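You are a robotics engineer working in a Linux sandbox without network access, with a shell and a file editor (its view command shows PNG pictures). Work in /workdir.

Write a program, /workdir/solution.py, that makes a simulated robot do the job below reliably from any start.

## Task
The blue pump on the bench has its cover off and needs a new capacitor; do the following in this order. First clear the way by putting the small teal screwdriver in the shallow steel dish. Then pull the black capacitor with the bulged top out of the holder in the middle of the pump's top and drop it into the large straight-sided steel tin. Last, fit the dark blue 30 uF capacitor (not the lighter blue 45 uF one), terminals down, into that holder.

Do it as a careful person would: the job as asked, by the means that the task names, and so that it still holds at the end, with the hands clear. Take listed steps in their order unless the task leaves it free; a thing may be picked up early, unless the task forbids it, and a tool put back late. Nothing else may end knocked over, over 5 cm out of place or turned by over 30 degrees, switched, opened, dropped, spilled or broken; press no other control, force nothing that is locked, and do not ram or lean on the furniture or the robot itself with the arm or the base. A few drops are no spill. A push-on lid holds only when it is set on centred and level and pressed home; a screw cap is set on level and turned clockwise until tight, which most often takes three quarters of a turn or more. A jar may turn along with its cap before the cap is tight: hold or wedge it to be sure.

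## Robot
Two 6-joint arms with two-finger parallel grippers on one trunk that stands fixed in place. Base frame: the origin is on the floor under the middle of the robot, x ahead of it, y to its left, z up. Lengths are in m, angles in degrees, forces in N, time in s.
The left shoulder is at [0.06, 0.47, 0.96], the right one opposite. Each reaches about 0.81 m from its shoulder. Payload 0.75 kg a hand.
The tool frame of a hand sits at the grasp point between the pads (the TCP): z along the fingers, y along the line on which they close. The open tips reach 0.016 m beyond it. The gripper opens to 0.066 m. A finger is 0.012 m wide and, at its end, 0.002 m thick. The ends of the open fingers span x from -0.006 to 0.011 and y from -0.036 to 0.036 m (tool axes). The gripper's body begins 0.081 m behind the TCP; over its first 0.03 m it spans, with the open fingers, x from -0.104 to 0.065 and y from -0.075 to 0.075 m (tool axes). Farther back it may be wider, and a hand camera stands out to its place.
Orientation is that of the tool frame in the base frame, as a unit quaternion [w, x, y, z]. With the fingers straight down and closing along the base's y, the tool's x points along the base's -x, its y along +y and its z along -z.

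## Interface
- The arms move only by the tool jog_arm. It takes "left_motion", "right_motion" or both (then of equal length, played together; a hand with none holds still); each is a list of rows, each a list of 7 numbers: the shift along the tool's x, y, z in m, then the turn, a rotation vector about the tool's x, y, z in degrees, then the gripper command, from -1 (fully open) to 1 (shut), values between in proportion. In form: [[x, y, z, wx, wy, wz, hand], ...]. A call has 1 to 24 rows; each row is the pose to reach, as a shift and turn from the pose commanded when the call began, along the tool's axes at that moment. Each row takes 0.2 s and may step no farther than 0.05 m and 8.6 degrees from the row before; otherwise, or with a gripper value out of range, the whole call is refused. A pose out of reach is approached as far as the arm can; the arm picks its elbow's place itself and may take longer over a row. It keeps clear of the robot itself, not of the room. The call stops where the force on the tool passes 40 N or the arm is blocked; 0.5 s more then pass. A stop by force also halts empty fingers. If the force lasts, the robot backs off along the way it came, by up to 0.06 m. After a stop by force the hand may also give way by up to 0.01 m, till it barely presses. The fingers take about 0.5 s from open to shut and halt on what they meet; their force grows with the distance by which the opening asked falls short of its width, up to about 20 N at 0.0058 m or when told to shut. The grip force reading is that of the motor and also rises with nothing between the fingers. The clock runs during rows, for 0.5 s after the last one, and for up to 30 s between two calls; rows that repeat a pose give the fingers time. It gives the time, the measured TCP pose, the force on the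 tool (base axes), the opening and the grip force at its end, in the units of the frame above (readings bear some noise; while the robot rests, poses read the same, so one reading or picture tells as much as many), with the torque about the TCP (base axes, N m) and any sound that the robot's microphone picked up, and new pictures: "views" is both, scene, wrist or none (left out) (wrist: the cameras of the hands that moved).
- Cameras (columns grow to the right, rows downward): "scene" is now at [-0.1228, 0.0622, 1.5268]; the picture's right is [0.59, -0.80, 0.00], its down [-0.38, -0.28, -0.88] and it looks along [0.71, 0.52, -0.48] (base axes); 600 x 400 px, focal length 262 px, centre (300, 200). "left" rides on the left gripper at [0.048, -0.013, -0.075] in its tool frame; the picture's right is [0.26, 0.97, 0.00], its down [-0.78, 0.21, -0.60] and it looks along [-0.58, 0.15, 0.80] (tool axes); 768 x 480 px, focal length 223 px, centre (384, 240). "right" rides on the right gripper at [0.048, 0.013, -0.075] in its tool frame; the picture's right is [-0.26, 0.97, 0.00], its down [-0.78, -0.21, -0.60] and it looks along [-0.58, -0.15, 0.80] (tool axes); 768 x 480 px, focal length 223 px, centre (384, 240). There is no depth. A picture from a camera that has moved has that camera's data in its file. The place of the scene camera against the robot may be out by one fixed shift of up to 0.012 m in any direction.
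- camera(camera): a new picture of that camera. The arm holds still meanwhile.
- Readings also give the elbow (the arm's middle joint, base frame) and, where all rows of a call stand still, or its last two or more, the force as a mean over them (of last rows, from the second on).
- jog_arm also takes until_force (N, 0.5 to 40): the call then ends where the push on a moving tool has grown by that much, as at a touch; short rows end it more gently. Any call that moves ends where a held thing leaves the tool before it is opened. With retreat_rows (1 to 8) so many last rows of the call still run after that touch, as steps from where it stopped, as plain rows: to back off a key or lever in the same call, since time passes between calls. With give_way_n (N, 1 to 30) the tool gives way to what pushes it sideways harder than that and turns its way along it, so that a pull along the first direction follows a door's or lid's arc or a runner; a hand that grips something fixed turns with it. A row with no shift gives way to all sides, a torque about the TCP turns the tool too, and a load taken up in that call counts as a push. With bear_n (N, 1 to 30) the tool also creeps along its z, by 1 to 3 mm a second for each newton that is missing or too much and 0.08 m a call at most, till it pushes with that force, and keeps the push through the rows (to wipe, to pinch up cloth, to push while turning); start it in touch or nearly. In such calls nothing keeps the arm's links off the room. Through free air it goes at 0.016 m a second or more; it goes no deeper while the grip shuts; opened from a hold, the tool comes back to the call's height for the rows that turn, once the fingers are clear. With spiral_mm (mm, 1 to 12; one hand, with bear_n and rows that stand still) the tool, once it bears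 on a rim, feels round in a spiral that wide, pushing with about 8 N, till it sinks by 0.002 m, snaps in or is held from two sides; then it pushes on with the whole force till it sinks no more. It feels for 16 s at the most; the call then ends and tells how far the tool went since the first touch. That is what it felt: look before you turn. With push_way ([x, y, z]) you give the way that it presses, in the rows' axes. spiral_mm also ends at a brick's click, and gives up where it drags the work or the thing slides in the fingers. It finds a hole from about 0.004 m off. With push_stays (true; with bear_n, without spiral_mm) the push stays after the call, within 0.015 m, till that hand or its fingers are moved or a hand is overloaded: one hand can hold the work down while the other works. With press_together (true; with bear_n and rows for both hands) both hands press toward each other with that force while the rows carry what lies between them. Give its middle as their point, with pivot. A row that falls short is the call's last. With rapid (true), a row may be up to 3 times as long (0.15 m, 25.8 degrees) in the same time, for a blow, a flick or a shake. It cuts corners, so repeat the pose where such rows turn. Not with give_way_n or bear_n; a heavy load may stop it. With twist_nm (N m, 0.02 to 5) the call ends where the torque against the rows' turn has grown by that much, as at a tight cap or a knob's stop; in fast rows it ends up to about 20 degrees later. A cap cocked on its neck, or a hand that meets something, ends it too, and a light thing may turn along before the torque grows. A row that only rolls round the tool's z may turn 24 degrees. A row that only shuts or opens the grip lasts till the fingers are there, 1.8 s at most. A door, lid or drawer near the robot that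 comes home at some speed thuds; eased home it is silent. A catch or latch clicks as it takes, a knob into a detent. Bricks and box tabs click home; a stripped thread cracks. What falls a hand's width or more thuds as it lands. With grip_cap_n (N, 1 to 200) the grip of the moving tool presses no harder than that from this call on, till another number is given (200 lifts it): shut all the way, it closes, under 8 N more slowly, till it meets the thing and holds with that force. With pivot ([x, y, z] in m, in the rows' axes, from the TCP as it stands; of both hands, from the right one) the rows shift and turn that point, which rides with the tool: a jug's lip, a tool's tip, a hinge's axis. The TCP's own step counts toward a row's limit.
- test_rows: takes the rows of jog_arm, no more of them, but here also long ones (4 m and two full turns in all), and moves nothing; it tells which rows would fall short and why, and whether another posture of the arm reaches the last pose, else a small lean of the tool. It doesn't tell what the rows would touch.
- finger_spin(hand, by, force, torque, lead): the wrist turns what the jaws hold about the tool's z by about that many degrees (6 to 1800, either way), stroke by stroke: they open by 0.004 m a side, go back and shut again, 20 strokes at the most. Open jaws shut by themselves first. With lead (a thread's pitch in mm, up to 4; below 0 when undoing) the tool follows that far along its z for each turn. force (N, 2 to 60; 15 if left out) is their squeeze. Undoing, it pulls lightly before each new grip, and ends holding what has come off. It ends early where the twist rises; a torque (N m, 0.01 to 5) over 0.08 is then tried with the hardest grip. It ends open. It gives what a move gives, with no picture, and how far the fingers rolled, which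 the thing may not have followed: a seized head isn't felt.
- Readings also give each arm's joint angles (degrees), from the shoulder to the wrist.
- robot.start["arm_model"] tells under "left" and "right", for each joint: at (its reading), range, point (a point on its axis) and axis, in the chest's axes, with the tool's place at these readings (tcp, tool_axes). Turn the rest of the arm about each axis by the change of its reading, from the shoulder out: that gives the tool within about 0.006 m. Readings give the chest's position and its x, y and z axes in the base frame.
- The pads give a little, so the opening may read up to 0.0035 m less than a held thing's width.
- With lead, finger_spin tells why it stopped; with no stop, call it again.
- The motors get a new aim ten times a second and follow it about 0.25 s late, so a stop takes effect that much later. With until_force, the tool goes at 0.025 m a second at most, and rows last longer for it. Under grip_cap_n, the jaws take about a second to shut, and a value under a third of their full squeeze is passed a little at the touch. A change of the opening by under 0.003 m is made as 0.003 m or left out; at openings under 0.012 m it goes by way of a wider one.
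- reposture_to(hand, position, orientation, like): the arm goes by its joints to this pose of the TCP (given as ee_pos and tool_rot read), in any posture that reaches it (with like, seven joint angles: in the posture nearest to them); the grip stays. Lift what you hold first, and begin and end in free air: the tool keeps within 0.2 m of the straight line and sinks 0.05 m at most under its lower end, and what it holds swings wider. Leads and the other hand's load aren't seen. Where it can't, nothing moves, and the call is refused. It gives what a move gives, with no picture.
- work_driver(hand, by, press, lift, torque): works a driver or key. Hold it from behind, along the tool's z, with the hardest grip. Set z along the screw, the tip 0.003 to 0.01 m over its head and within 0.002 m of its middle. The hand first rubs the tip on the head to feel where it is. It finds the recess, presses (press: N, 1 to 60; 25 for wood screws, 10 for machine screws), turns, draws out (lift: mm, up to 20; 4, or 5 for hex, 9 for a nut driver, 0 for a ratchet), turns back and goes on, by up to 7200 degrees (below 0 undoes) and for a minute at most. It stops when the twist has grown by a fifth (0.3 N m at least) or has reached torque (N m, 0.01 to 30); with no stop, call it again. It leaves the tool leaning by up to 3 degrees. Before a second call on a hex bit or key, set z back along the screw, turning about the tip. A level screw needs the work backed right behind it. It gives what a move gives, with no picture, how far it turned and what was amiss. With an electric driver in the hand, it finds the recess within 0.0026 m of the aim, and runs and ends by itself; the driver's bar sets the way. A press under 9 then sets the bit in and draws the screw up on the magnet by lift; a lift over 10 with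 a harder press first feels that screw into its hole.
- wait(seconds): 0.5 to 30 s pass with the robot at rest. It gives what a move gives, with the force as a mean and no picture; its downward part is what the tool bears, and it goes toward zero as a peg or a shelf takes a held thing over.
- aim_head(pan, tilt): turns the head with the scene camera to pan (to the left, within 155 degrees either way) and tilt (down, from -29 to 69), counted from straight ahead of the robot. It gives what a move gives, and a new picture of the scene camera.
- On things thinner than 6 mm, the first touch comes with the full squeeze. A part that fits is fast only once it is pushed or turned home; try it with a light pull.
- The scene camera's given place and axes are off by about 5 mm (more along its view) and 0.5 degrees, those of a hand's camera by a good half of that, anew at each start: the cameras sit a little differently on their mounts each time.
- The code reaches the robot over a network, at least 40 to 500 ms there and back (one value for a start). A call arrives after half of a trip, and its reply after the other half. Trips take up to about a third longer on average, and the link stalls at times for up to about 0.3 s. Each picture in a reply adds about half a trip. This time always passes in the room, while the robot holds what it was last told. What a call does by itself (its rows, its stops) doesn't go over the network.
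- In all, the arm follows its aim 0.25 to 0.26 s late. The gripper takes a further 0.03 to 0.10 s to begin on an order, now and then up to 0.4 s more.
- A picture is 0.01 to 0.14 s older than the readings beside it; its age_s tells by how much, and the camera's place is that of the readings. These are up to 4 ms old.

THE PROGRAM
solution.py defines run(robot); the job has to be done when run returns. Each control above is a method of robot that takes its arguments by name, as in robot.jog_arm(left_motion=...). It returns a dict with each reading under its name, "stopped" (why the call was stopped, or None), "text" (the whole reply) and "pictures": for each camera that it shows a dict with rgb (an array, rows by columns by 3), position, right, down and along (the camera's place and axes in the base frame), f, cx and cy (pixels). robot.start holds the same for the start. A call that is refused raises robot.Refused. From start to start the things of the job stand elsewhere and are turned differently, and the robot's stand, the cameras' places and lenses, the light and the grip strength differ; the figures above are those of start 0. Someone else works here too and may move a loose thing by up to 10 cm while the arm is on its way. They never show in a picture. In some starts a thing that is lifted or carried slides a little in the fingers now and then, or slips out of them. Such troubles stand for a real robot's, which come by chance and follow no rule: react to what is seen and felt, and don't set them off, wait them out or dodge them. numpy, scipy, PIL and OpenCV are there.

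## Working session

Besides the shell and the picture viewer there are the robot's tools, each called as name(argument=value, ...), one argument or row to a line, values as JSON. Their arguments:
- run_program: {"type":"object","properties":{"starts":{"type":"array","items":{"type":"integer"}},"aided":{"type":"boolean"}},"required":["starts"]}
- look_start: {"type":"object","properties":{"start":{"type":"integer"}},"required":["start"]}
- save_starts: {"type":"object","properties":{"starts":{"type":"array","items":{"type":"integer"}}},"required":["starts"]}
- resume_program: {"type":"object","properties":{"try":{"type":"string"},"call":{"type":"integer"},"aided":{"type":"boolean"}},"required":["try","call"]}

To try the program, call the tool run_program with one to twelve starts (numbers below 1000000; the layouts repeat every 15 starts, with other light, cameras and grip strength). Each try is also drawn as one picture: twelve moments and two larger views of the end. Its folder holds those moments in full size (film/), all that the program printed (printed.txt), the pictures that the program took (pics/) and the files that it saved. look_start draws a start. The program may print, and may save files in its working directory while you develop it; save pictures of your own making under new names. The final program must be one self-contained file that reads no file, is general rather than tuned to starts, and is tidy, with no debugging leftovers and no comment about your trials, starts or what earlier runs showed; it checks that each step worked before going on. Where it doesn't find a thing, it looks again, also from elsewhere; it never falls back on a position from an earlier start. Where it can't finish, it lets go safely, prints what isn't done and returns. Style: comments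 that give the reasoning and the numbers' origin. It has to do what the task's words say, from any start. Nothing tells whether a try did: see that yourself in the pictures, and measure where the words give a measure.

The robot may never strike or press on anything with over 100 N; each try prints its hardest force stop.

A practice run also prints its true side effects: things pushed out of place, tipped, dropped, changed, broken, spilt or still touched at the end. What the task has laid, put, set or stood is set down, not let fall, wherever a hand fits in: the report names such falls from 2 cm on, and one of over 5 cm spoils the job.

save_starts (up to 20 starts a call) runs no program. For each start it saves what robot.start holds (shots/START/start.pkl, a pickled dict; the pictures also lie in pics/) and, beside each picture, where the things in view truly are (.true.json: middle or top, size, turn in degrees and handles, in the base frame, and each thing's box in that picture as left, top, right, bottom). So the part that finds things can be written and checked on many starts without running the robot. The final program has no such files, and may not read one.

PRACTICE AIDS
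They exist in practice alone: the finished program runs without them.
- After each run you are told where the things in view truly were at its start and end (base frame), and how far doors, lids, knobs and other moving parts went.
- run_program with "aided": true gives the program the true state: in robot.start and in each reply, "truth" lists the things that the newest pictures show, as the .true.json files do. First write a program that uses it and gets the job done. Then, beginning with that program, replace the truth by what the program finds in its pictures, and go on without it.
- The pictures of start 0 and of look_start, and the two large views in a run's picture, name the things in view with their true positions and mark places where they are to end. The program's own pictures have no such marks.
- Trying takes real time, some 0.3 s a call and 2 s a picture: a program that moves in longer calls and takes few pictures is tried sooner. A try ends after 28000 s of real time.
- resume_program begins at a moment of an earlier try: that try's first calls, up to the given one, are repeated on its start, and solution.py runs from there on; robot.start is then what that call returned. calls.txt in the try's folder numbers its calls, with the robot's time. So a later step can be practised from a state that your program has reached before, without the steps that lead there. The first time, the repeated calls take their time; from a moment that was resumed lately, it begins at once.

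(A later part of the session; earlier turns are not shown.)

```bash
cd /workdir && ls && wc -l parts/*.py && cat parts/00_head.py parts/10_geom.py parts/20_arm.py
```

```text
dev
ov.py
parts
parts_v1
parts_v2
parts_v3
parts_v4
parts_v5
pics
runs
sets
shots
solution.py
start0
   37 parts/00_head.py
   68 parts/10_geom.py
  247 parts/20_arm.py
  120 parts/30_plan.py
  162 parts/40_view.py
  342 parts/50_find.py
  145 parts/60_moves.py
  676 parts/70_job.py
 1797 total
"""Clear the top of the blue pump, and swap its bulged capacitor for the 30 uF one.

The head camera finds the pump, the dish, the tin and the new capacitor roughly. As the hands lie
millimetres and degrees from where they are read, every grasp and every delivery is then measured
again in the picture of the hand that does it. Lengths are in metres and angles in radians.
"""
from contextlib import suppress
from copy import copy
from dataclasses import dataclass, field, replace
from functools import cache
from itertools import product

import cv2
import numpy as np
from scipy.ndimage import map_coordinates, uniform_filter1d
from scipy.sparse.csgraph import dijkstra
from scipy.spatial.transform import Rotation

DEG = np.pi / 180
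UP = np.array([0.0, 0.0, 1.0])

# Sizes of the things, and heights above the floor as they stand on the bench. They were measured
# by fitting circles to close pictures. No place or heading is assumed.
BENCH = 0.780
# The deck is the pump's brown top. A dark flange runs round it, a white ring round its holder.
DECK, DECK_R, FLANGE_R = 1.093, 0.0653, 0.0775
RING_R, HOLDER_DEPTH = 0.0231, 0.044
STUD_XY, STUD_R, STUD_RISE, LUG_R = 0.060, 0.004, 0.022, 0.016
PIPE_AT, PIPE_R, PIPE_TOP = 0.125, 0.026, 1.045
# Where the red lead lies on the deck, counted from the pump's back.
LEAD_AT = 115 * DEG
DISH_R, DISH_TOP, DISH_FLOOR_R, DISH_FLOOR = 0.075, 0.822, 0.0625, 0.792
TIN_R, TIN_TOP, TIN_FLOOR = 0.060, 0.870, 0.785
# Radii, and heights from the middle. A capacitor's sleeve begins 6.5 mm above the ends of its terminals.
HANDLE = ((0.0068, -0.0245), (0.0068, 0.0245))
SLEEVE = ((0.020, -0.0347), (0.020, 0.0412), (0.0175, 0.0437))
BULGED = ((0.020, -0.034), (0.020, 0.039), (0.018, 0.0435), (0.013, 0.047), (0.007, 0.049))


# ---------------------------------------------------------------- geometry

def unit(v):
    return v / np.linalg.norm(v, axis=-1, keepdims=True)


def turn(rotvec):
    return Rotation.from_rotvec(rotvec).as_matrix()


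def turn_of(matrix):
    return Rotation.from_matrix(matrix).as_rotvec()


def about(angle, i, j):
    """The rotation that turns axis i toward axis j; one for each of the angles."""
    R = np.zeros(np.shape(angle) + (3, 3)) + np.eye(3)
    R[..., i, i] = R[..., j, j] = np.cos(angle)
    R[..., j, i], R[..., i, j] = np.sin(angle), -np.sin(angle)
    return R


def about_y(angle):
    return about(angle, 2, 0)


def about_z(angle):
    return about(angle, 0, 1)


def aim(yaw, pitch):
    """Tool axes for fingers that point along yaw and dip by pitch, with the camera on top."""
    return about_z(yaw) @ about_y(np.pi / 2 + pitch) @ about_z(np.pi)


def tilt_to(axis, start=UP):
    """The shortest rotation that takes `start` to `axis`."""
    normal = np.cross(start, axis)
    return turn(normal / max(np.linalg.norm(normal), 1e-9) * np.arctan2(np.linalg.norm(normal), start @ axis))


def level(angle):
    return np.stack([np.cos(angle), np.sin(angle), np.zeros_like(angle)], -1)


def bearing(v):
    return np.arctan2(v[..., 1], v[..., 0])


def at_height(p, z):
    return np.array([p[0], p[1], z])


def beads(a, b, radius, count):
    """Spheres (x, y, z, r) strung from a to b."""
    return np.insert(np.linspace(a, b, count, axis=-2), 3, radius, -1)


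def placed(spheres, p, R):
    """Spheres given in the frame (p, R), in the base frame."""
    return np.insert(p[..., None, :] + spheres[:, :3] @ R.swapaxes(-1, -2), 3, spheres[:, 3], -1)


def apart(a, b):
    """Distance as seen from above."""
    return np.linalg.norm((a - b)[..., :2], axis=-1)


# ---------------------------------------------------------------- the arms

FULL_OPENING = 0.066


class Trouble(Exception):
    """A step did not go as planned; the job looks again and decides anew. A `grave` one, a
    collision or a whole search in vain, is only put up with twice."""

    def __init__(self, what, grave=False):
        super().__init__(what)
        self.grave = grave


class Arm:
    """Kinematics, shape and motion of one arm. A posture q is six joint angles in radians."""

    # Half the width of each joint's friction band: a command that turns round has to cross it
    # before the joint follows. Measured by stepping each joint to and fro, and set a little
    # low, as falling short is mended by the next small step while overshooting is not.
    PLAY = np.array([0.13, 0.92, 0.43, 0.12, 0.20, 0.08]) * DEG
    # How far each joint may truly stand from its reading, as fitted to pictures from many postures.
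    OFFSETS = np.array([0.5, 0.5, 1.0, 3.0, 1.5, 2.5]) * DEG
    JOINTS = [0, 1, 3, 4, 5, 6]
    # All joints but the last roll at rest: straight ahead, with the hand well above the pump's top.
    REST = np.array([0, -20, 90, 0, 70]) * DEG

    def __init__(self, robot, side):
        self.robot, self.side = robot, side
        model = robot.start["arm_model"][side]
        points = np.array(model["point"])
        self.shoulder = points[1] + robot.start["chest position"]
        self.upper = np.linalg.norm(points[3] - points[1])
        self.fore = np.linalg.norm(points[5] - points[3])
        self.wrist = np.linalg.norm(model["tcp"] - points[5])
        # The elbow sits 0.06 m ahead of the 0.3 m upper arm's line.
        self.crank = np.arctan2(0.06, 0.3)
        roll = np.sign(model["axis"][0][2])
        self.signs = np.array([roll, 1, 1, roll, 1, roll])
        # Elbow and wrist always keep some bend: straight, they would not follow a planned path.
        self.limits = (np.array(model["range"])[self.JOINTS] + [3, -3]) * DEG
        self.limits[[2, 4], 0] = self.crank + 12 * DEG, 10 * DEG
        # The state of the calibration, and how unsure it is: the joints' offsets, the pump's place.
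        self.offsets, self.landmark = np.zeros(6), np.zeros(2)
        self.doubt = np.diag(np.r_[self.OFFSETS, 1, 1] ** 2)
        self.play = np.zeros(6)
        self.opening, self.casts = FULL_OPENING, []
        self.read(robot.start)

    def read(self, reply):
        w, x, y, z = reply[self.side + "_tool_rot"]
        self.width = reply[self.side + "_gripper_width"]
        self.shut = self.width < 0.0015
        self.q = np.array(reply[self.side + "_joint angles"])[self.JOINTS] * self.signs * DEG
        self.read_p = np.array(reply[self.side + "_ee_pos"])
        self.read_R = Rotation.from_quat([x, y, z, w]).as_matrix()
        # The pose reading is finer than the joint readings, except near a straight wrist.
        finer = self.postures(self.read_p, self.read_R) + self.offsets
        if np.abs(finer - self.q).max() < 2 * DEG:
            self.q = finer
        self.p, self.R = self.pose(self.q)

    def calibrate(self, at, axis, height, noise):
        """A step of a Kalman filter for the joints' offsets. An upright thing at a known height
        was seen `at` a place and with an `axis` in tool axes. `noise` is how far its place may be
        from the pump's, and how unsure its height and its tilt are."""
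        def miss(state):
            p, R = self.frames(self.q + state[:6])[2:]
            return np.r_[p + R @ at - [*state[6:], height], (R @ axis)[:2]]

        state = np.r_[self.offsets, self.landmark]
        slopes = np.array([miss(state + step) - miss(state) for step in 1e-5 * np.eye(8)]).T / 1e-5
        # Play and sag change the offsets a little all the time. Seen 3 cm off, the pump has moved.
        moved = noise[0] < 0.03 < np.linalg.norm(miss(state)[:2])
        self.doubt += np.diag(np.r_[0.07 * self.OFFSETS, moved, moved] ** 2)
        spread = slopes @ self.doubt @ slopes.T + np.diag(np.repeat(noise, (2, 1, 2)) ** 2)
        gain = self.doubt @ slopes.T @ np.linalg.inv(spread)
        self.offsets, self.landmark = np.split(state - gain @ miss(state), [6])
        self.doubt -= gain @ slopes @ self.doubt
        self.p, self.R = self.pose(self.q)

    # -- kinematics

    def frames(self, q):
        """Elbow, wrist, TCP and tool axes, as they would be read."""
        q = np.moveaxis(q, -1, 0)
        base = about_z(q[0])
        elbow = self.shoulder + (base @ about_y(q[1] + self.crank))[..., 2] * self.upper
        fore = base @ about_y(q[1] + q[2])
        wrist = elbow + fore[..., 2] * self.fore
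        R = fore @ about_z(q[3]) @ about_y(q[4]) @ about_z(q[5])
        return elbow, wrist, wrist + R[..., 2] * self.wrist, R

    def pose(self, q):
        """TCP and tool axes, as they truly are."""
        return self.frames(q + self.offsets)[2:]

    def postures(self, p, R):
        """The elbow-up posture for each of the poses; NaN where one is out of reach."""
        w = p - R[..., 2] * self.wrist - self.shoulder
        d = np.clip(np.linalg.norm(w, axis=-1), 0.05, self.upper + self.fore - 1e-6)
        lean = np.arctan2(np.hypot(w[..., 0], w[..., 1]), w[..., 2])
        unequal = self.upper ** 2 - self.fore ** 2
        upper = lean - np.arccos((d * d + unequal) / (2 * self.upper * d)) - self.crank
        fore = lean + np.arccos((d * d - unequal) / (2 * self.fore * d))
        M = about_y(-fore) @ about_z(-bearing(w)) @ R
        q = np.stack([bearing(w), upper, fore - upper, bearing(M[..., 2]),
                      np.arccos(np.clip(M[..., 2, 2], -1, 1)), np.arctan2(M[..., 2, 1], -M[..., 2, 0])], -1)
        q -= self.offsets
        return np.where(((q > self.limits[:, 0]) & (q < self.limits[:, 1])).all(-1, keepdims=True), q, np.nan)

    def solve(self, p, R):
        q = self.postures(p, R)
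        return None if np.isnan(q[0]) else q

    def at_rest(self):
        return np.abs(self.q - self.rest())[:3].max() < 6 * DEG

    def rest(self):
        return np.r_[self.REST, self.q[5]]

    def strain(self, q):
        """0 in an easy posture, rising to 1 for each joint that nears a limit."""
        room = np.minimum(q - self.limits[:, 0], self.limits[:, 1] - q)
        return (np.maximum(1 - room / (np.array([10, 10, 35, 20, 25, 15]) * DEG), 0) ** 2).sum(-1)

    # -- shape

    def fingers(self, opening, count=6):
        """Spheres that cover the fingers, in tool axes (outlines taken from side views of them)."""
        parts = []
        for side in (1, -1):
            for t in np.linspace(0, 1, count):
                r = 0.003 + 0.009 * t
                y, z = side * (opening / 2 + r + 0.005 * t), 0.013 - 0.068 * t
                parts.append(beads([0.007 + 0.006 * t, y, z], [-0.019 * t, y, z], r, 2))
        return np.vstack(parts)

    def blockers(self):
        """The fingers and their knuckles, as far as they block the hand's own camera."""
        knuckles = [beads([x, y * (self.width / 2 + 0.013), z], [x + 0.002, y * (self.width / 2 + 0.033), z - 0.004], 0.009, 3)
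                    for y in (1, -1) for x, z in ((0.017, -0.042), (0.018, -0.056))]
        return placed(np.vstack([self.fingers(self.width, 9), *knuckles]) + [0, 0, 0, 0.003], self.p, self.R)

    def hand(self, opening):
        """The fingers, the camera on top, their rail, the body, and the bracket underneath."""
        cube = 0.014 * self.signs[0]
        return np.vstack([self.fingers(opening, 9),
                          beads([0.053, cube, -0.082], [0.02, cube, -0.086], 0.012, 3),
                          beads([-0.004, -opening / 2 - 0.01, -0.074], [-0.004, opening / 2 + 0.01, -0.074], 0.02, 2),
                          beads([-0.015, -0.058, -0.097], [-0.015, 0.058, -0.097], 0.018, 7),
                          beads([0.007, -0.058, -0.097], [0.007, 0.058, -0.097], 0.018, 7),
                          beads([-0.01, 0, -0.12], [-0.01, 0, -0.19], 0.036, 3),
                          beads([-0.055, 0, -0.128], [-0.082, 0, -0.12], 0.032, 2)])

    def body(self, q, shape):
        """Spheres given in tool axes, followed by those of the forearm, in the base frame."""
        elbow, wrist, p, R = self.frames(q + self.offsets)
        return np.concatenate([placed(shape, p, R), beads(elbow, wrist, 0.035, 8)], -2)

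    # -- motion

    def follow(self, path, speed=0.04):
        """Play a path of postures, with at most `speed` metres and 6 degrees a row."""
        knots, goals = [self.q] + list(path), []
        for a, b in zip(knots, knots[1:]):
            probe = [self.pose(q) for q in np.linspace(a, b, 5)]
            span = max(max(np.linalg.norm(p1 - p0) / speed, np.linalg.norm(turn_of(R1 @ R0.T)) / (6 * DEG))
                       for (p0, R0), (p1, R1) in zip(probe, probe[1:]))
            goals += list(np.linspace(a, b, int(max(4 * span, np.abs(b - a).max() / (9 * DEG))) + 2)[1:])
        for first in range(0, len(goals), 18):
            self.send(goals[first:first + 18])

    def send(self, goals, **options):
        """One call. Each joint's command leads by its friction band in the way that it turns."""
        start = previous = self.q
        p0, R0 = self.frames(start + self.play)[2:]
        grip = float(np.clip(1 - 2 * self.opening / FULL_OPENING, -1, 1))
        play, rows, last = self.play.copy(), [], np.zeros(6)
        for q in goals:
            turning = np.abs(q - previous) > 0.03 * DEG
            play[turning] = (np.sign(q - previous) * self.PLAY)[turning]
            previous = np.where(turning, q, previous)
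            p, R = self.frames(q + play)[2:]
            row = np.r_[R0.T @ (p - p0), turn_of(R0.T @ R) / DEG]
            # The interface takes 0.05 m and 8.6 degrees a row.
            parts = int(max(np.linalg.norm((row - last)[:3]) / 0.049, np.linalg.norm((row - last)[3:]) / 8.3)) + 1
            rows += [[*map(float, step), grip] for step in np.linspace(last, row, parts + 1)[1:]]
            last = row
        try:
            reply = self.robot.jog_arm(**{self.side + "_motion": rows[:24]}, **options)
        except self.robot.Refused as refusal:
            raise Trouble(f"a move was refused: {refusal}") from refusal
        self.read(reply)
        followed = (np.abs(self.q - start) > 0.25 * DEG) & (play * (self.q - start) > 0)
        self.play = np.where(followed, play, np.clip(play + goals[-1] - self.q, -self.PLAY, self.PLAY))
        if reply["stopped"]:
            self.play[:] = 0
            raise Trouble(f"the {self.side} arm was {reply['stopped']}", grave=not self.shut)

    def slide(self, p, R=None, speed=0.012):
        """Take the TCP straight to a pose near by."""
        p0, R0 = self.p, self.R
        swing = np.zeros(3) if R is None else turn_of(R @ R0.T)
        count = int(max(np.linalg.norm(p - p0) / 0.012, np.linalg.norm(swing) / (4 * DEG))) + 1
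        path = [self.solve(p0 + s * (p - p0), turn(s * swing) @ R0) for s in np.arange(1, count + 1) / count]
        if any(q is None for q in path) or np.abs(np.diff([self.q, *path], axis=0)).max() > 40 * DEG:
            raise Trouble("a pose is out of reach")
        self.follow(path, speed)

    def settle(self, p, R, within=0.0015):
        """Slide to a pose, and again until the reading is there. False if the hand twice fails to
        move: then it has met something, and each further try would only press harder."""
        stalls = 0
        for _ in range(5):
            start, gap = self.p, np.linalg.norm(self.p - p)
            if stalls == 2 or gap < within and np.linalg.norm(turn_of(R @ self.R.T)) < 1.2 * DEG:
                break
            self.slide(p, R)
            stalls += np.linalg.norm(self.p - start) < 0.25 * gap
        return stalls < 2

    def nudge(self, point, axis, goal):
        """Take a point that rides with the tool a few millimetres to `goal`, keeping `axis` about
        upright. A joint with a wide friction band lands badly when it turns round, so the others
        stand in for it: half a millimetre off counts like two degrees of lean."""
        def miss(q):
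            p, R = self.pose(q)
            return np.r_[(p + R @ point - goal) / 0.0005, (R @ axis)[:2] / (2 * DEG)]

        slopes = np.array([miss(self.q + step) - miss(self.q) for step in 1e-4 * np.eye(6)]).T / 1e-4
        weights = np.full(6, 1 / (10 * DEG))
        for _ in range(3):
            step = np.linalg.solve(slopes.T @ slopes + np.diag(weights ** 2), -slopes.T @ miss(self.q))
            weights = np.where(step * self.play < 0.5 * self.PLAY * np.abs(step), (self.PLAY / (0.45 * DEG)) ** 3 / DEG, weights)
        step = np.where(np.abs(step) > 0.15 * self.PLAY, step, 0)
        self.send([self.q + step / 2, self.q + step])

    def press(self, seconds, force):
        """Creep straight down until the hand bears on something with that force."""
        self.send([self.q] * int(seconds / 0.2), bear_n=force, push_way=[float(v) for v in -UP @ self.read_R])

    def grip(self, opening):
        self.opening = opening
        self.send([self.q] * 4)
```

```bash
cd /workdir && cat parts/30_plan.py
```

```text
# ---------------------------------------------------------------- keeping clear

def post(at, radius, top, foot=0.0, hollow=False):
    """An upright cylinder; a hollow one is only its wall."""
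    return [at[0], at[1], radius, top, foot, float(hollow)]


def pump_posts(deck, yaw):
    """The motor, its foot, four lugs with their studs, and the outlet with its flange."""
    posts = [post(deck, FLANGE_R, deck[2]), post(deck, 0.093, 0.90)]
    for k in range(4):
        stud = deck + level(yaw + (k + 0.5) * np.pi / 2) * STUD_XY * 2 ** 0.5
        posts += [post(stud, LUG_R, deck[2] - 0.002, deck[2] - 0.03), post(stud, STUD_R, deck[2] + STUD_RISE, deck[2])]
    pipe = deck + level(yaw + np.pi / 2) * PIPE_AT
    return posts + [post(pipe, PIPE_R, PIPE_TOP), post(pipe, 0.048, 0.94)]


def over_table(at):
    """The robot's own table, with 4 cm to spare."""
    return (at[..., 0] < 0.21) & (np.abs(at[..., 1]) < 0.67)


@dataclass
class Room:
    """What there is to keep clear of. Along the bench, `side` points left and `back` away from the
    robot. Only the stretch from `right` to `left`, and no farther back than `depth`, is taken to be
    free; elsewhere the arm stays above the tallest things there, 1.07 m at the sides and 0.95 m behind.
    The vessels reach forward to `front`, and the bench ends within 0.04 m of that."""
    posts: np.ndarray
    back: np.ndarray
    side: np.ndarray
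    right: float
    left: float
    front: float
    depth: float

    def within(self, at):
        """How far points lie inside the free stretch, along the bench."""
        return np.minimum(at @ self.side - self.right, self.left - at @ self.side)

    def on_bench(self, at, margin=0.0):
        return self.within(at) > margin and at @ self.back > self.front - 0.04 + margin

    def from_posts(self, at):
        px, py, radius, top, foot, hollow = self.posts.T
        x, y, z = np.moveaxis(at[..., None], -2, 0)
        side = np.sqrt((x - px) ** 2 + (y - py) ** 2) - radius
        side, over = np.where(hollow > 0, np.abs(side), side), np.maximum(z - top, foot - z)
        outside = np.sqrt(np.maximum(side, 0) ** 2 + np.maximum(over, 0) ** 2)
        return (outside + np.minimum(np.maximum(side, over), 0)).min(-1)

    def clearances(self, spheres):
        """The distance of each sphere from the posts, the bench, what is not known on it, and the
        robot's own table."""
        at, z = spheres[..., :3], spheres[..., 2]
        beside = np.maximum(self.within(at), self.front - 0.04 - at @ self.back)
        unknown = np.minimum(np.maximum(beside, z - 1.08), np.maximum(self.depth - at @ self.back, z - 0.96))
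        return np.min([self.from_posts(at), unknown, z - np.where(over_table(at), 0.85, BENCH)], 0) - spheres[..., 3]


# Roughly how far a radian of each joint takes the hand; the roll counts as it swings the load.
SWEEP = np.array([0.5, 0.5, 0.35, 0.1, 0.2, 0.08])


def route(arm, goal, room, shape, loaded):
    """A path of postures to `goal` that keeps 3.5 cm clear, or near its ends as much as they do.
    A load stays over the bench, so that it is not lost should it fall. The path is first sought
    by way of stations above and behind both ends, then among scattered ones."""
    def gap(q):
        return room.clearances(arm.body(q, shape)).min(-1)

    ends = np.array([arm.q, goal])
    end_gaps, end_depths = gap(ends), arm.pose(ends)[0] @ room.back
    stations = []
    for q in ends:
        p, R = arm.pose(q)
        stations.append(np.r_[q[0], arm.REST[1:3], q[3], max(q[4], 45 * DEG), q[5]])
        for up in np.array([0, 0.03, 0.06, 0.12, 0.22, 0.32])[:, None] * UP:
            stations += [arm.solve(p + up + way, R) for way in (0, -0.06 * R[:, 2], -0.13 * level(q[0]),
                                                                0.06 * room.back, -0.06 * room.side)]
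    stations = np.array([q for q in stations if q is not None])
    random = np.random.default_rng(0)
    for growth, slack in ((0.15, 0.01), (0.15, 0.01), (0.1, 0.02), (0.1, 0.04), (0.05, 0.08), (0.0, 1)):
        def free(q):
            # The margin grows with the distance from a tight end, as does the arm's straying.
            away = np.linalg.norm((q[:, None] - ends) * SWEEP, axis=-1)
            wanted = np.minimum((end_gaps + growth * away).min(1), 0.038) - 0.004
            front = np.minimum((end_depths + growth * away).min(1), room.front + 0.12) - slack if loaded else -np.inf
            return (gap(q) > wanted) & (arm.pose(q)[0] @ room.back > front)

        way = shortest_way(np.vstack([ends, stations[free(stations)]]), free)
        if way is not None:
            return way
        scatter = random.normal(size=(40, 6)) * np.array([10, 15, 15, 10, 15, 15]) * DEG
        stations = np.vstack([stations, np.clip(random.choice(stations, 40) + scatter, *arm.limits.T)])
    raise Trouble("there is no free way for the arm")


def shortest_way(nodes, free):
    """From the first posture to the second. A link is only tested once a shortest way uses it."""
    lengths = np.linalg.norm((nodes[:, None] - nodes) * SWEEP, axis=-1) + 0.02
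    tested = set()
    for _ in range(800):
        distance, before = dijkstra(lengths, indices=1, return_predecessors=True)
        if np.isinf(distance[0]):
            break
        way = [0]
        while way[-1] != 1:
            way.append(before[way[-1]])
        for a, b in zip(way, way[1:]):
            between = np.linspace(nodes[a], nodes[b], int(lengths[a, b] / 0.012) + 3)[1:-1]
            if (a, b) not in tested and not free(between).all():
                lengths[a, b] = lengths[b, a] = np.inf
                break
            tested.add((a, b))
        else:
            return nodes[way[1:]]
    return None
```

```bash
cd /workdir && cat parts/40_view.py parts/60_moves.py
```

```text
# ---------------------------------------------------------------- pictures

class View:
    """One picture with its camera, and the spheres that are known to block its sight."""

    def __init__(self, picture, blockers=(), arm=None):
        self.eye = np.array(picture["position"], float)
        self.axes = np.array([picture["right"], picture["down"], picture["along"]], float)
        self.f, self.middle = picture["f"], np.array([picture["cx"], picture["cy"]])
        self.rgb = cv2.GaussianBlur(np.asarray(picture["rgb"], np.float32), (0, 0), 0.7)
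        self.arm = arm
        if arm:
            self.mount = (self.eye - arm.read_p) @ arm.read_R, self.axes @ arm.read_R
            self.ride(arm.p, arm.R)
            # The grey fingers fill most of the lowest rows, and so give the camera's colour cast
            # away. They also mirror what is near, hence the median over its pictures.
            low = self.rgb[-70:].reshape(-1, 3)
            grey = low[low.sum(1) <= np.percentile(low.sum(1), 70)].mean(0) + 1
            arm.casts.append(grey / grey.mean())
            self.rgb /= np.median(arm.casts, 0)
        r, g, b = self.rgb.transpose(2, 0, 1)
        # Ratios to the brightness take out shading; the 30 keeps noise in dark parts small.
        total = r + g + b + 30
        self.light = np.log(total)
        self.red = (r - b) / total
        self.blue, self.dark = -self.red, -self.light
        self.teal = (g - r) / total
        # Blur would shift the edge of a ratio toward the darker side, and this one has to be exact.
        self.navy = (b - g) / total.mean()
        self.pixels = np.stack(np.meshgrid(np.arange(r.shape[1]), np.arange(r.shape[0])), -1) + 0.5
        self.clear = np.pad(np.ones((r.shape[0] - 6, r.shape[1] - 6), np.uint8), 3)
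        self.hide(blockers)
        # The black sleeve shines as bright as the wood, but is known by its slate tone: (blue - green)
        # is 0.02 of its brightness, against -0.02 on wood and tin, 0 on steel and 0.06 on paint and rag.
        tone, green = cv2.GaussianBlur(np.dstack([(b - g) / total, self.teal]), (0, 0), 1).transpose(2, 0, 1)
        glare = np.maximum(self.light - np.percentile(self.light, 75) + 0.3, 0)
        off = np.max([0.02 - tone, tone - 0.045, 2 * green - 0.064], 0).clip(0) + 0.008 * glare
        self.slate = np.maximum(1 - off / 0.035, 0)
        self.soot = self.slate + 0.5 * self.dark

    def hide(self, spheres):
        """Leave out all that the given spheres cover."""
        rays = self.rays(self.pixels[1::2, 1::2])
        free = np.ones(rays.shape[:2], bool)
        for *centre, radius in spheres:
            offset = centre - self.eye
            free &= rays @ offset < np.sqrt(max(offset @ offset - radius ** 2, 0))
        self.clear = self.clear & cv2.resize(free.astype(np.uint8), self.clear.shape[::-1])

    def mask(self, pixels):
        """The convex hull of pixels."""
        hull = cv2.convexHull(np.clip(pixels - 0.5, -2000, 2000).astype(np.float32))
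        return cv2.fillConvexPoly(np.zeros_like(self.clear), np.rint(hull * 16).astype(np.int32), 1, shift=4)

    def cover(self, points):
        """Leave out all that lies behind the hull of points."""
        points = points[(points - self.eye) @ self.axes[2] > 0.01]
        if len(points):
            self.clear = self.clear & (1 - self.mask(self.project(points)))

    def ride(self, p, R):
        """Put a camera whose place is given in a hand's tool frame where that hand is."""
        eye, axes = self.mount
        self.eye, self.axes = p + R @ eye, axes @ R.T

    def project(self, points):
        seen = (points - self.eye) @ self.axes.T
        return seen[..., :2] / np.maximum(seen[..., 2:], 1e-4) * self.f + self.middle

    def rays(self, pixels):
        flat = (pixels - self.middle) / self.f
        return unit(np.concatenate([flat, np.ones_like(flat[..., :1])], -1) @ self.axes)

    def on_level(self, pixels, z):
        rays = self.rays(pixels)
        return self.eye + rays * (z - self.eye[2]) / np.minimum(rays[..., 2:], -0.05)

    def sample(self, image, points):
        """The image's values where points of the room appear."""
        at = self.project(points) - 0.5
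        return map_coordinates(image, [at[..., 1], at[..., 0]], order=1, mode="nearest")

    def shows(self, points):
        return self.sample(self.clear, points) > 0


@dataclass
class Pose:
    """Place of a round thing: a point on its axis, and the axis."""
    at: np.ndarray
    axis: np.ndarray
    fit: float = 0.0

    @property
    def lies(self):
        return bool(self.axis[2] < 0.7)


@dataclass
class Edge:
    """Points on an outline, the outline's direction there, and what marks it in a picture:
    a step down by `contrast` on the way out, or a bright line."""
    points: np.ndarray
    tangents: np.ndarray
    inside: np.ndarray
    image: np.ndarray
    contrast: float
    line: bool = False


def across(axis, hint=(0.3, 0.5, 0.8)):
    a = unit(hint - axis * (axis @ hint))
    return a, np.cross(axis, a)


def circle(at, axis, radius, count=72):
    """Points and tangents."""
    a, b = across(axis)
    angle = np.arange(count)[:, None] * 2 * np.pi / count
    out = np.cos(angle) * a + np.sin(angle) * b
    return at + radius * out, np.cross(axis, out)


def snap(view, pose, edges_of, reaches, sway):
    """Move a pose until its edges lie on the picture's. Each round looks `reach` pixels to both
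    sides of every edge point and solves for a shift and a tilt by robust least squares; `sway`
    is the tilt (radians) that counts like one pixel of misfit. fit is the share of points met."""
    at, axis, fit = pose.at, pose.axis, 0.0
    for reach in reaches:
        rows, gaps, weights, count = [], [], [], 0
        for edge in edges_of(at, axis):
            seen = view.shows(edge.points)
            points, sight = edge.points[seen], edge.points[seen] - view.eye
            out = unit(np.cross(edge.tangents[seen], sight))
            out *= np.sign(((points - edge.inside) * out).sum(1, keepdims=True))
            pixel = np.linalg.norm(sight, axis=1, keepdims=True) / view.f
            steps = np.arange(-reach - 3, reach + 3.01, 0.5)
            profile = view.sample(edge.image, points[:, None] + (out * pixel)[:, None] * steps[:, None])
            if edge.line:
                signal = profile[:, 5:-5] - (profile[:, :-10] + profile[:, 10:]) / 2
            else:
                signal = profile[:, 3:-7] - profile[:, 7:-3]
            best = signal[:, 1:-1].argmax(1) + 1
            low, top, high = (signal[np.arange(len(best)), best + k] for k in (-1, 0, 1))
            gaps.append(steps[best + 5] + np.clip((high - low) / (4 * (2 * top - low - high) + 1e-9), -0.25, 0.25))
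            weights.append(np.clip(top / edge.contrast, 0, 1) ** 2 * (top >= np.maximum(low, high)))
            rows.append(np.c_[out, np.cross(points - at, out)] / pixel)
            count += len(points)
        if count < 12:
            return Pose(pose.at, pose.axis, 0.0)
        rows, gaps, weights = np.vstack(rows), np.concatenate(gaps), np.concatenate(weights)
        stiff = np.diag([1 / 0.02 ** 2] * 3 + [1 / sway ** 2] * 3)
        back = np.r_[pose.at - at, np.cross(axis, pose.axis)]
        step = np.zeros(6)
        for spread in np.geomspace(reach, max(reach / 6, 0.6), 6):
            w = weights / (1 + ((gaps - rows @ step) / spread) ** 2) ** 2
            step = np.linalg.solve(rows.T @ (rows * w[:, None]) + stiff, rows.T @ (w * gaps) + stiff @ back)
        fit = (weights * (np.abs(gaps - rows @ step) < 1.5)).sum() / count
        at, axis = at + step[:3], turn(step[3:]) @ axis
    return Pose(at, axis, fit)


# ---------------------------------------------------------------- choosing how to hold

YAWS = np.arange(-180, 180, 6) * DEG
TILTS = (-20, -10, 0, 10, 20)
# An empty hand stops to look at these distances from where it is going. A load would hide that
# place from there, so a full hand first looks from a little ABOVE where it is to sink.
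FAR, NEAR, ABOVE = 0.10, 0.045, 0.025


@dataclass(eq=False)
class Grip:
    """How a thing sits in a hand: its middle and its axis in tool axes. For a `tight` grip the
    fingers come in with only 4 mm to spare on each side. `width` is what they read once shut on it."""
    arm: Arm
    at: np.ndarray
    axis: np.ndarray
    tight: bool = False
    cost: float = 0.0
    width: float = 0.0

    def __post_init__(self):
        # The hand's pitch, and the small roll, at which the thing is upright.
        self.pitch = np.arctan2(-self.axis[2], self.axis[0])
        self.roll = tilt_to(unit(self.axis * [1, 0, 1]), self.axis)

    def tcp(self, pose, R):
        """Where a hand with the axes R takes a thing. If it is askew, the pads are still centred on it."""
        return pose.at - R @ self.at - (self.at @ self.axis) * (pose.axis - R @ self.axis)


def grips_for(thing, arm):
    """The ways to take a thing. A capacitor is held 71 mm from its foot, which keeps the fingers
    over the pump's studs, and far enough out for the camera to see that foot; one that has fallen
    over may be held at its other end too. The thin handle is held by the very tips, as they meet
    what it lies on; where its middle is hemmed in, its ends or the shaft will do."""
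    grips = []
    for pitch, tight in product(np.arange(-180, 180, 4) * DEG, (False, True)):
        axis = np.array([np.cos(pitch), 0, -np.sin(pitch)])
        if thing.blade:
            holds = [(0.0, 0, 0.0127), (0.017, 1, 0.012), (-0.014, 1.2, 0.012)]
            # Wide fingers could take in a stud along with the shaft. Those that lean over the
            # handle have to take the shaft farther out.
            holds += [(0.034 + 0.018 * max(axis[2], 0), 2, 0.005)] * bool(tight and axis[2] < 0.7)
        else:
            top = 0.02 if thing.vessel and thing.pose.lies else 0.071 - thing.half
            holds = [(top, 0, 0.0385)] + [(-0.02, 0, 0.0385)] * thing.pose.lies
        pads = [0.002, 0, 0.012 if thing.blade else 0.009 if tight else 0.003]
        grips += [Grip(arm, pads - hold * axis, axis, tight, cost + 1.2 * tight, width) for hold, cost, width in holds]
    return grips


@dataclass(eq=False)
class Site:
    """A place where a thing is taken or put. Each row of `ways` is a yaw of the hand, a lean of
    the thing from upright, a bank of the hand to its side, a height to let go from and a cost;
    `lift` is how far the thing has to rise straight up to come free. Beyond the `steepest` pitch
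    the camera would not see the work. The goal of a step is `final`, and takes the screwdriver
    by its whole length. `found` is the pose of a thing that is to be taken. If that would roll
    aside, the fingers may wedge in by as much as it will `give`."""
    spot: np.ndarray
    ways: np.ndarray
    lift: float = 0.03
    steepest: float = 122 * DEG
    final: bool = False
    found: Pose = None
    give: float = 0.0

    def tcp(self, thing, grip, R):
        if self.found:
            return grip.tcp(self.found, R)
        axis = R @ grip.axis
        at = self.spot + thing.height(axis)[..., None] * UP
        return at - R @ grip.at - self.final * thing.blade / 2 * axis * [1, 1, 0]


def upright(leans=(0,), drops=(0.0,)):
    return np.array([(yaw, lean * DEG, 0, drop, abs(np.sin(lean * DEG)) + 20 * drop)
                     for yaw in YAWS for lean in leans for drop in drops])


def lying(headings, twists=(0,), tilts=(0,), banks=(0,)):
    """The fingers may close `twists` off square and `banks` off level, and the thing be `tilts` off level."""
    return np.array([(heading + (twist + 90 - 90 * way) * DEG, (90 * way + tilt) * DEG, bank * DEG, 0,
                      (twist / 30) ** 2 + (tilt / 20) ** 2 + (bank / 30) ** 2)
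                     for heading in headings for way in (1, -1) for twist in twists for tilt in tilts for bank in banks])


def stand_off(R, distance):
    """From a hand's goal to where it waits: back along the fingers, and somewhat higher."""
    return distance * (0.35 * UP - R[..., 2])


class Move:
    """The cheapest way for a hand with a grip to be at a site: far from the joints' limits, at a
    good pitch, and if `near` is given, close to that posture. The hand does not lean far beyond
    the site, where the bench is not known to be free. Testing for room takes long, so `cost` is
    only a lower bound until `fit` has been called."""

    def __init__(self, thing, grip, site, near=None):
        arm = grip.arm
        self.grip, self.site, self.cost, self.R, self.drop = grip, site, np.inf, None, 0.0
        yaw, lean = site.ways.T[:2]
        pitch = (grip.pitch + lean) % (2 * np.pi)
        fingers = level(yaw) * np.cos(pitch)[:, None]
        beyond = np.maximum(-fingers @ level(bearing(site.spot - arm.shoulder)), 0)
        possible = (pitch > 14 * DEG) & (pitch < site.steepest) & (beyond < 0.55)
        possible &= apart(site.spot - arm.wrist * fingers, arm.shoulder) < 0.64
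        if not possible.any():
            return
        (yaw, _, bank, drop, cost), pitch = site.ways[possible].T, pitch[possible]
        R = about_z(yaw) @ about(bank, 1, 2) @ aim(0.0, pitch) @ grip.roll
        p = site.tcp(thing, grip, R)
        low, high = p + drop[:, None] * UP, p + site.lift * UP
        q = arm.postures(np.array([low, high, low + stand_off(R, NEAR), high + ABOVE * UP, low + stand_off(R, FAR)]), R)
        cost = cost + 6 * beyond[possible] + np.minimum(3 * (pitch - thing.pitch) ** 2, 1.2) + grip.cost / 2
        cost += arm.strain(q).max(0) + 0.1 * q[0, :, 3] ** 2
        if near is not None:
            cost += 0.4 * np.linalg.norm((q[0] - near) * SWEEP, axis=1)
        cost[~(np.abs(q - q[0]).max((0, 2)) < 80 * DEG)] = np.inf
        self.cost = cost.min()
        self.options = [(cost[k], q[:, k], R[k], drop[k]) for k in np.argsort(cost)[:60] if np.isfinite(cost[k])]

    def fit(self, room, shape):
        """Add the cost of coming close to anything. The hand is known best near its tips, where it
        is measured against the work. They may touch what the thing rests on, so they count as 1 cm higher."""
        def clearances(q):
            body = arm.body(q, shape)
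            body[:, :len(shape), 2] += 0.01 * (shape[:, 2] > 0)
            return room.clearances(body)

        if np.isinf(self.cost) or self.R is not None:
            return
        arm, self.cost = self.grip.arm, np.inf
        wanted = np.r_[np.minimum(0.012 + 0.2 * np.linalg.norm(shape[:, :3], axis=1), 0.04), np.full(8, 0.04)]
        wanted = wanted + np.array([[0, 0, 0.005, 0.01, 0.01]]).T
        least = 0.002 - self.site.give * np.r_[shape[:, 2] > -0.03, np.zeros(8)]
        lowest = clearances(np.array([option[1][0] for option in self.options]))
        for (cost, q, R, drop), free in zip(self.options, (lowest > least).all(1)):
            if cost < self.cost and free:
                gaps = clearances(q)
                cost += 3 * np.maximum(1 - gaps / wanted, 0).max() ** 2
                if (gaps > least).all() and cost < self.cost:
                    self.cost, self.R, self.drop = cost, R, drop
```

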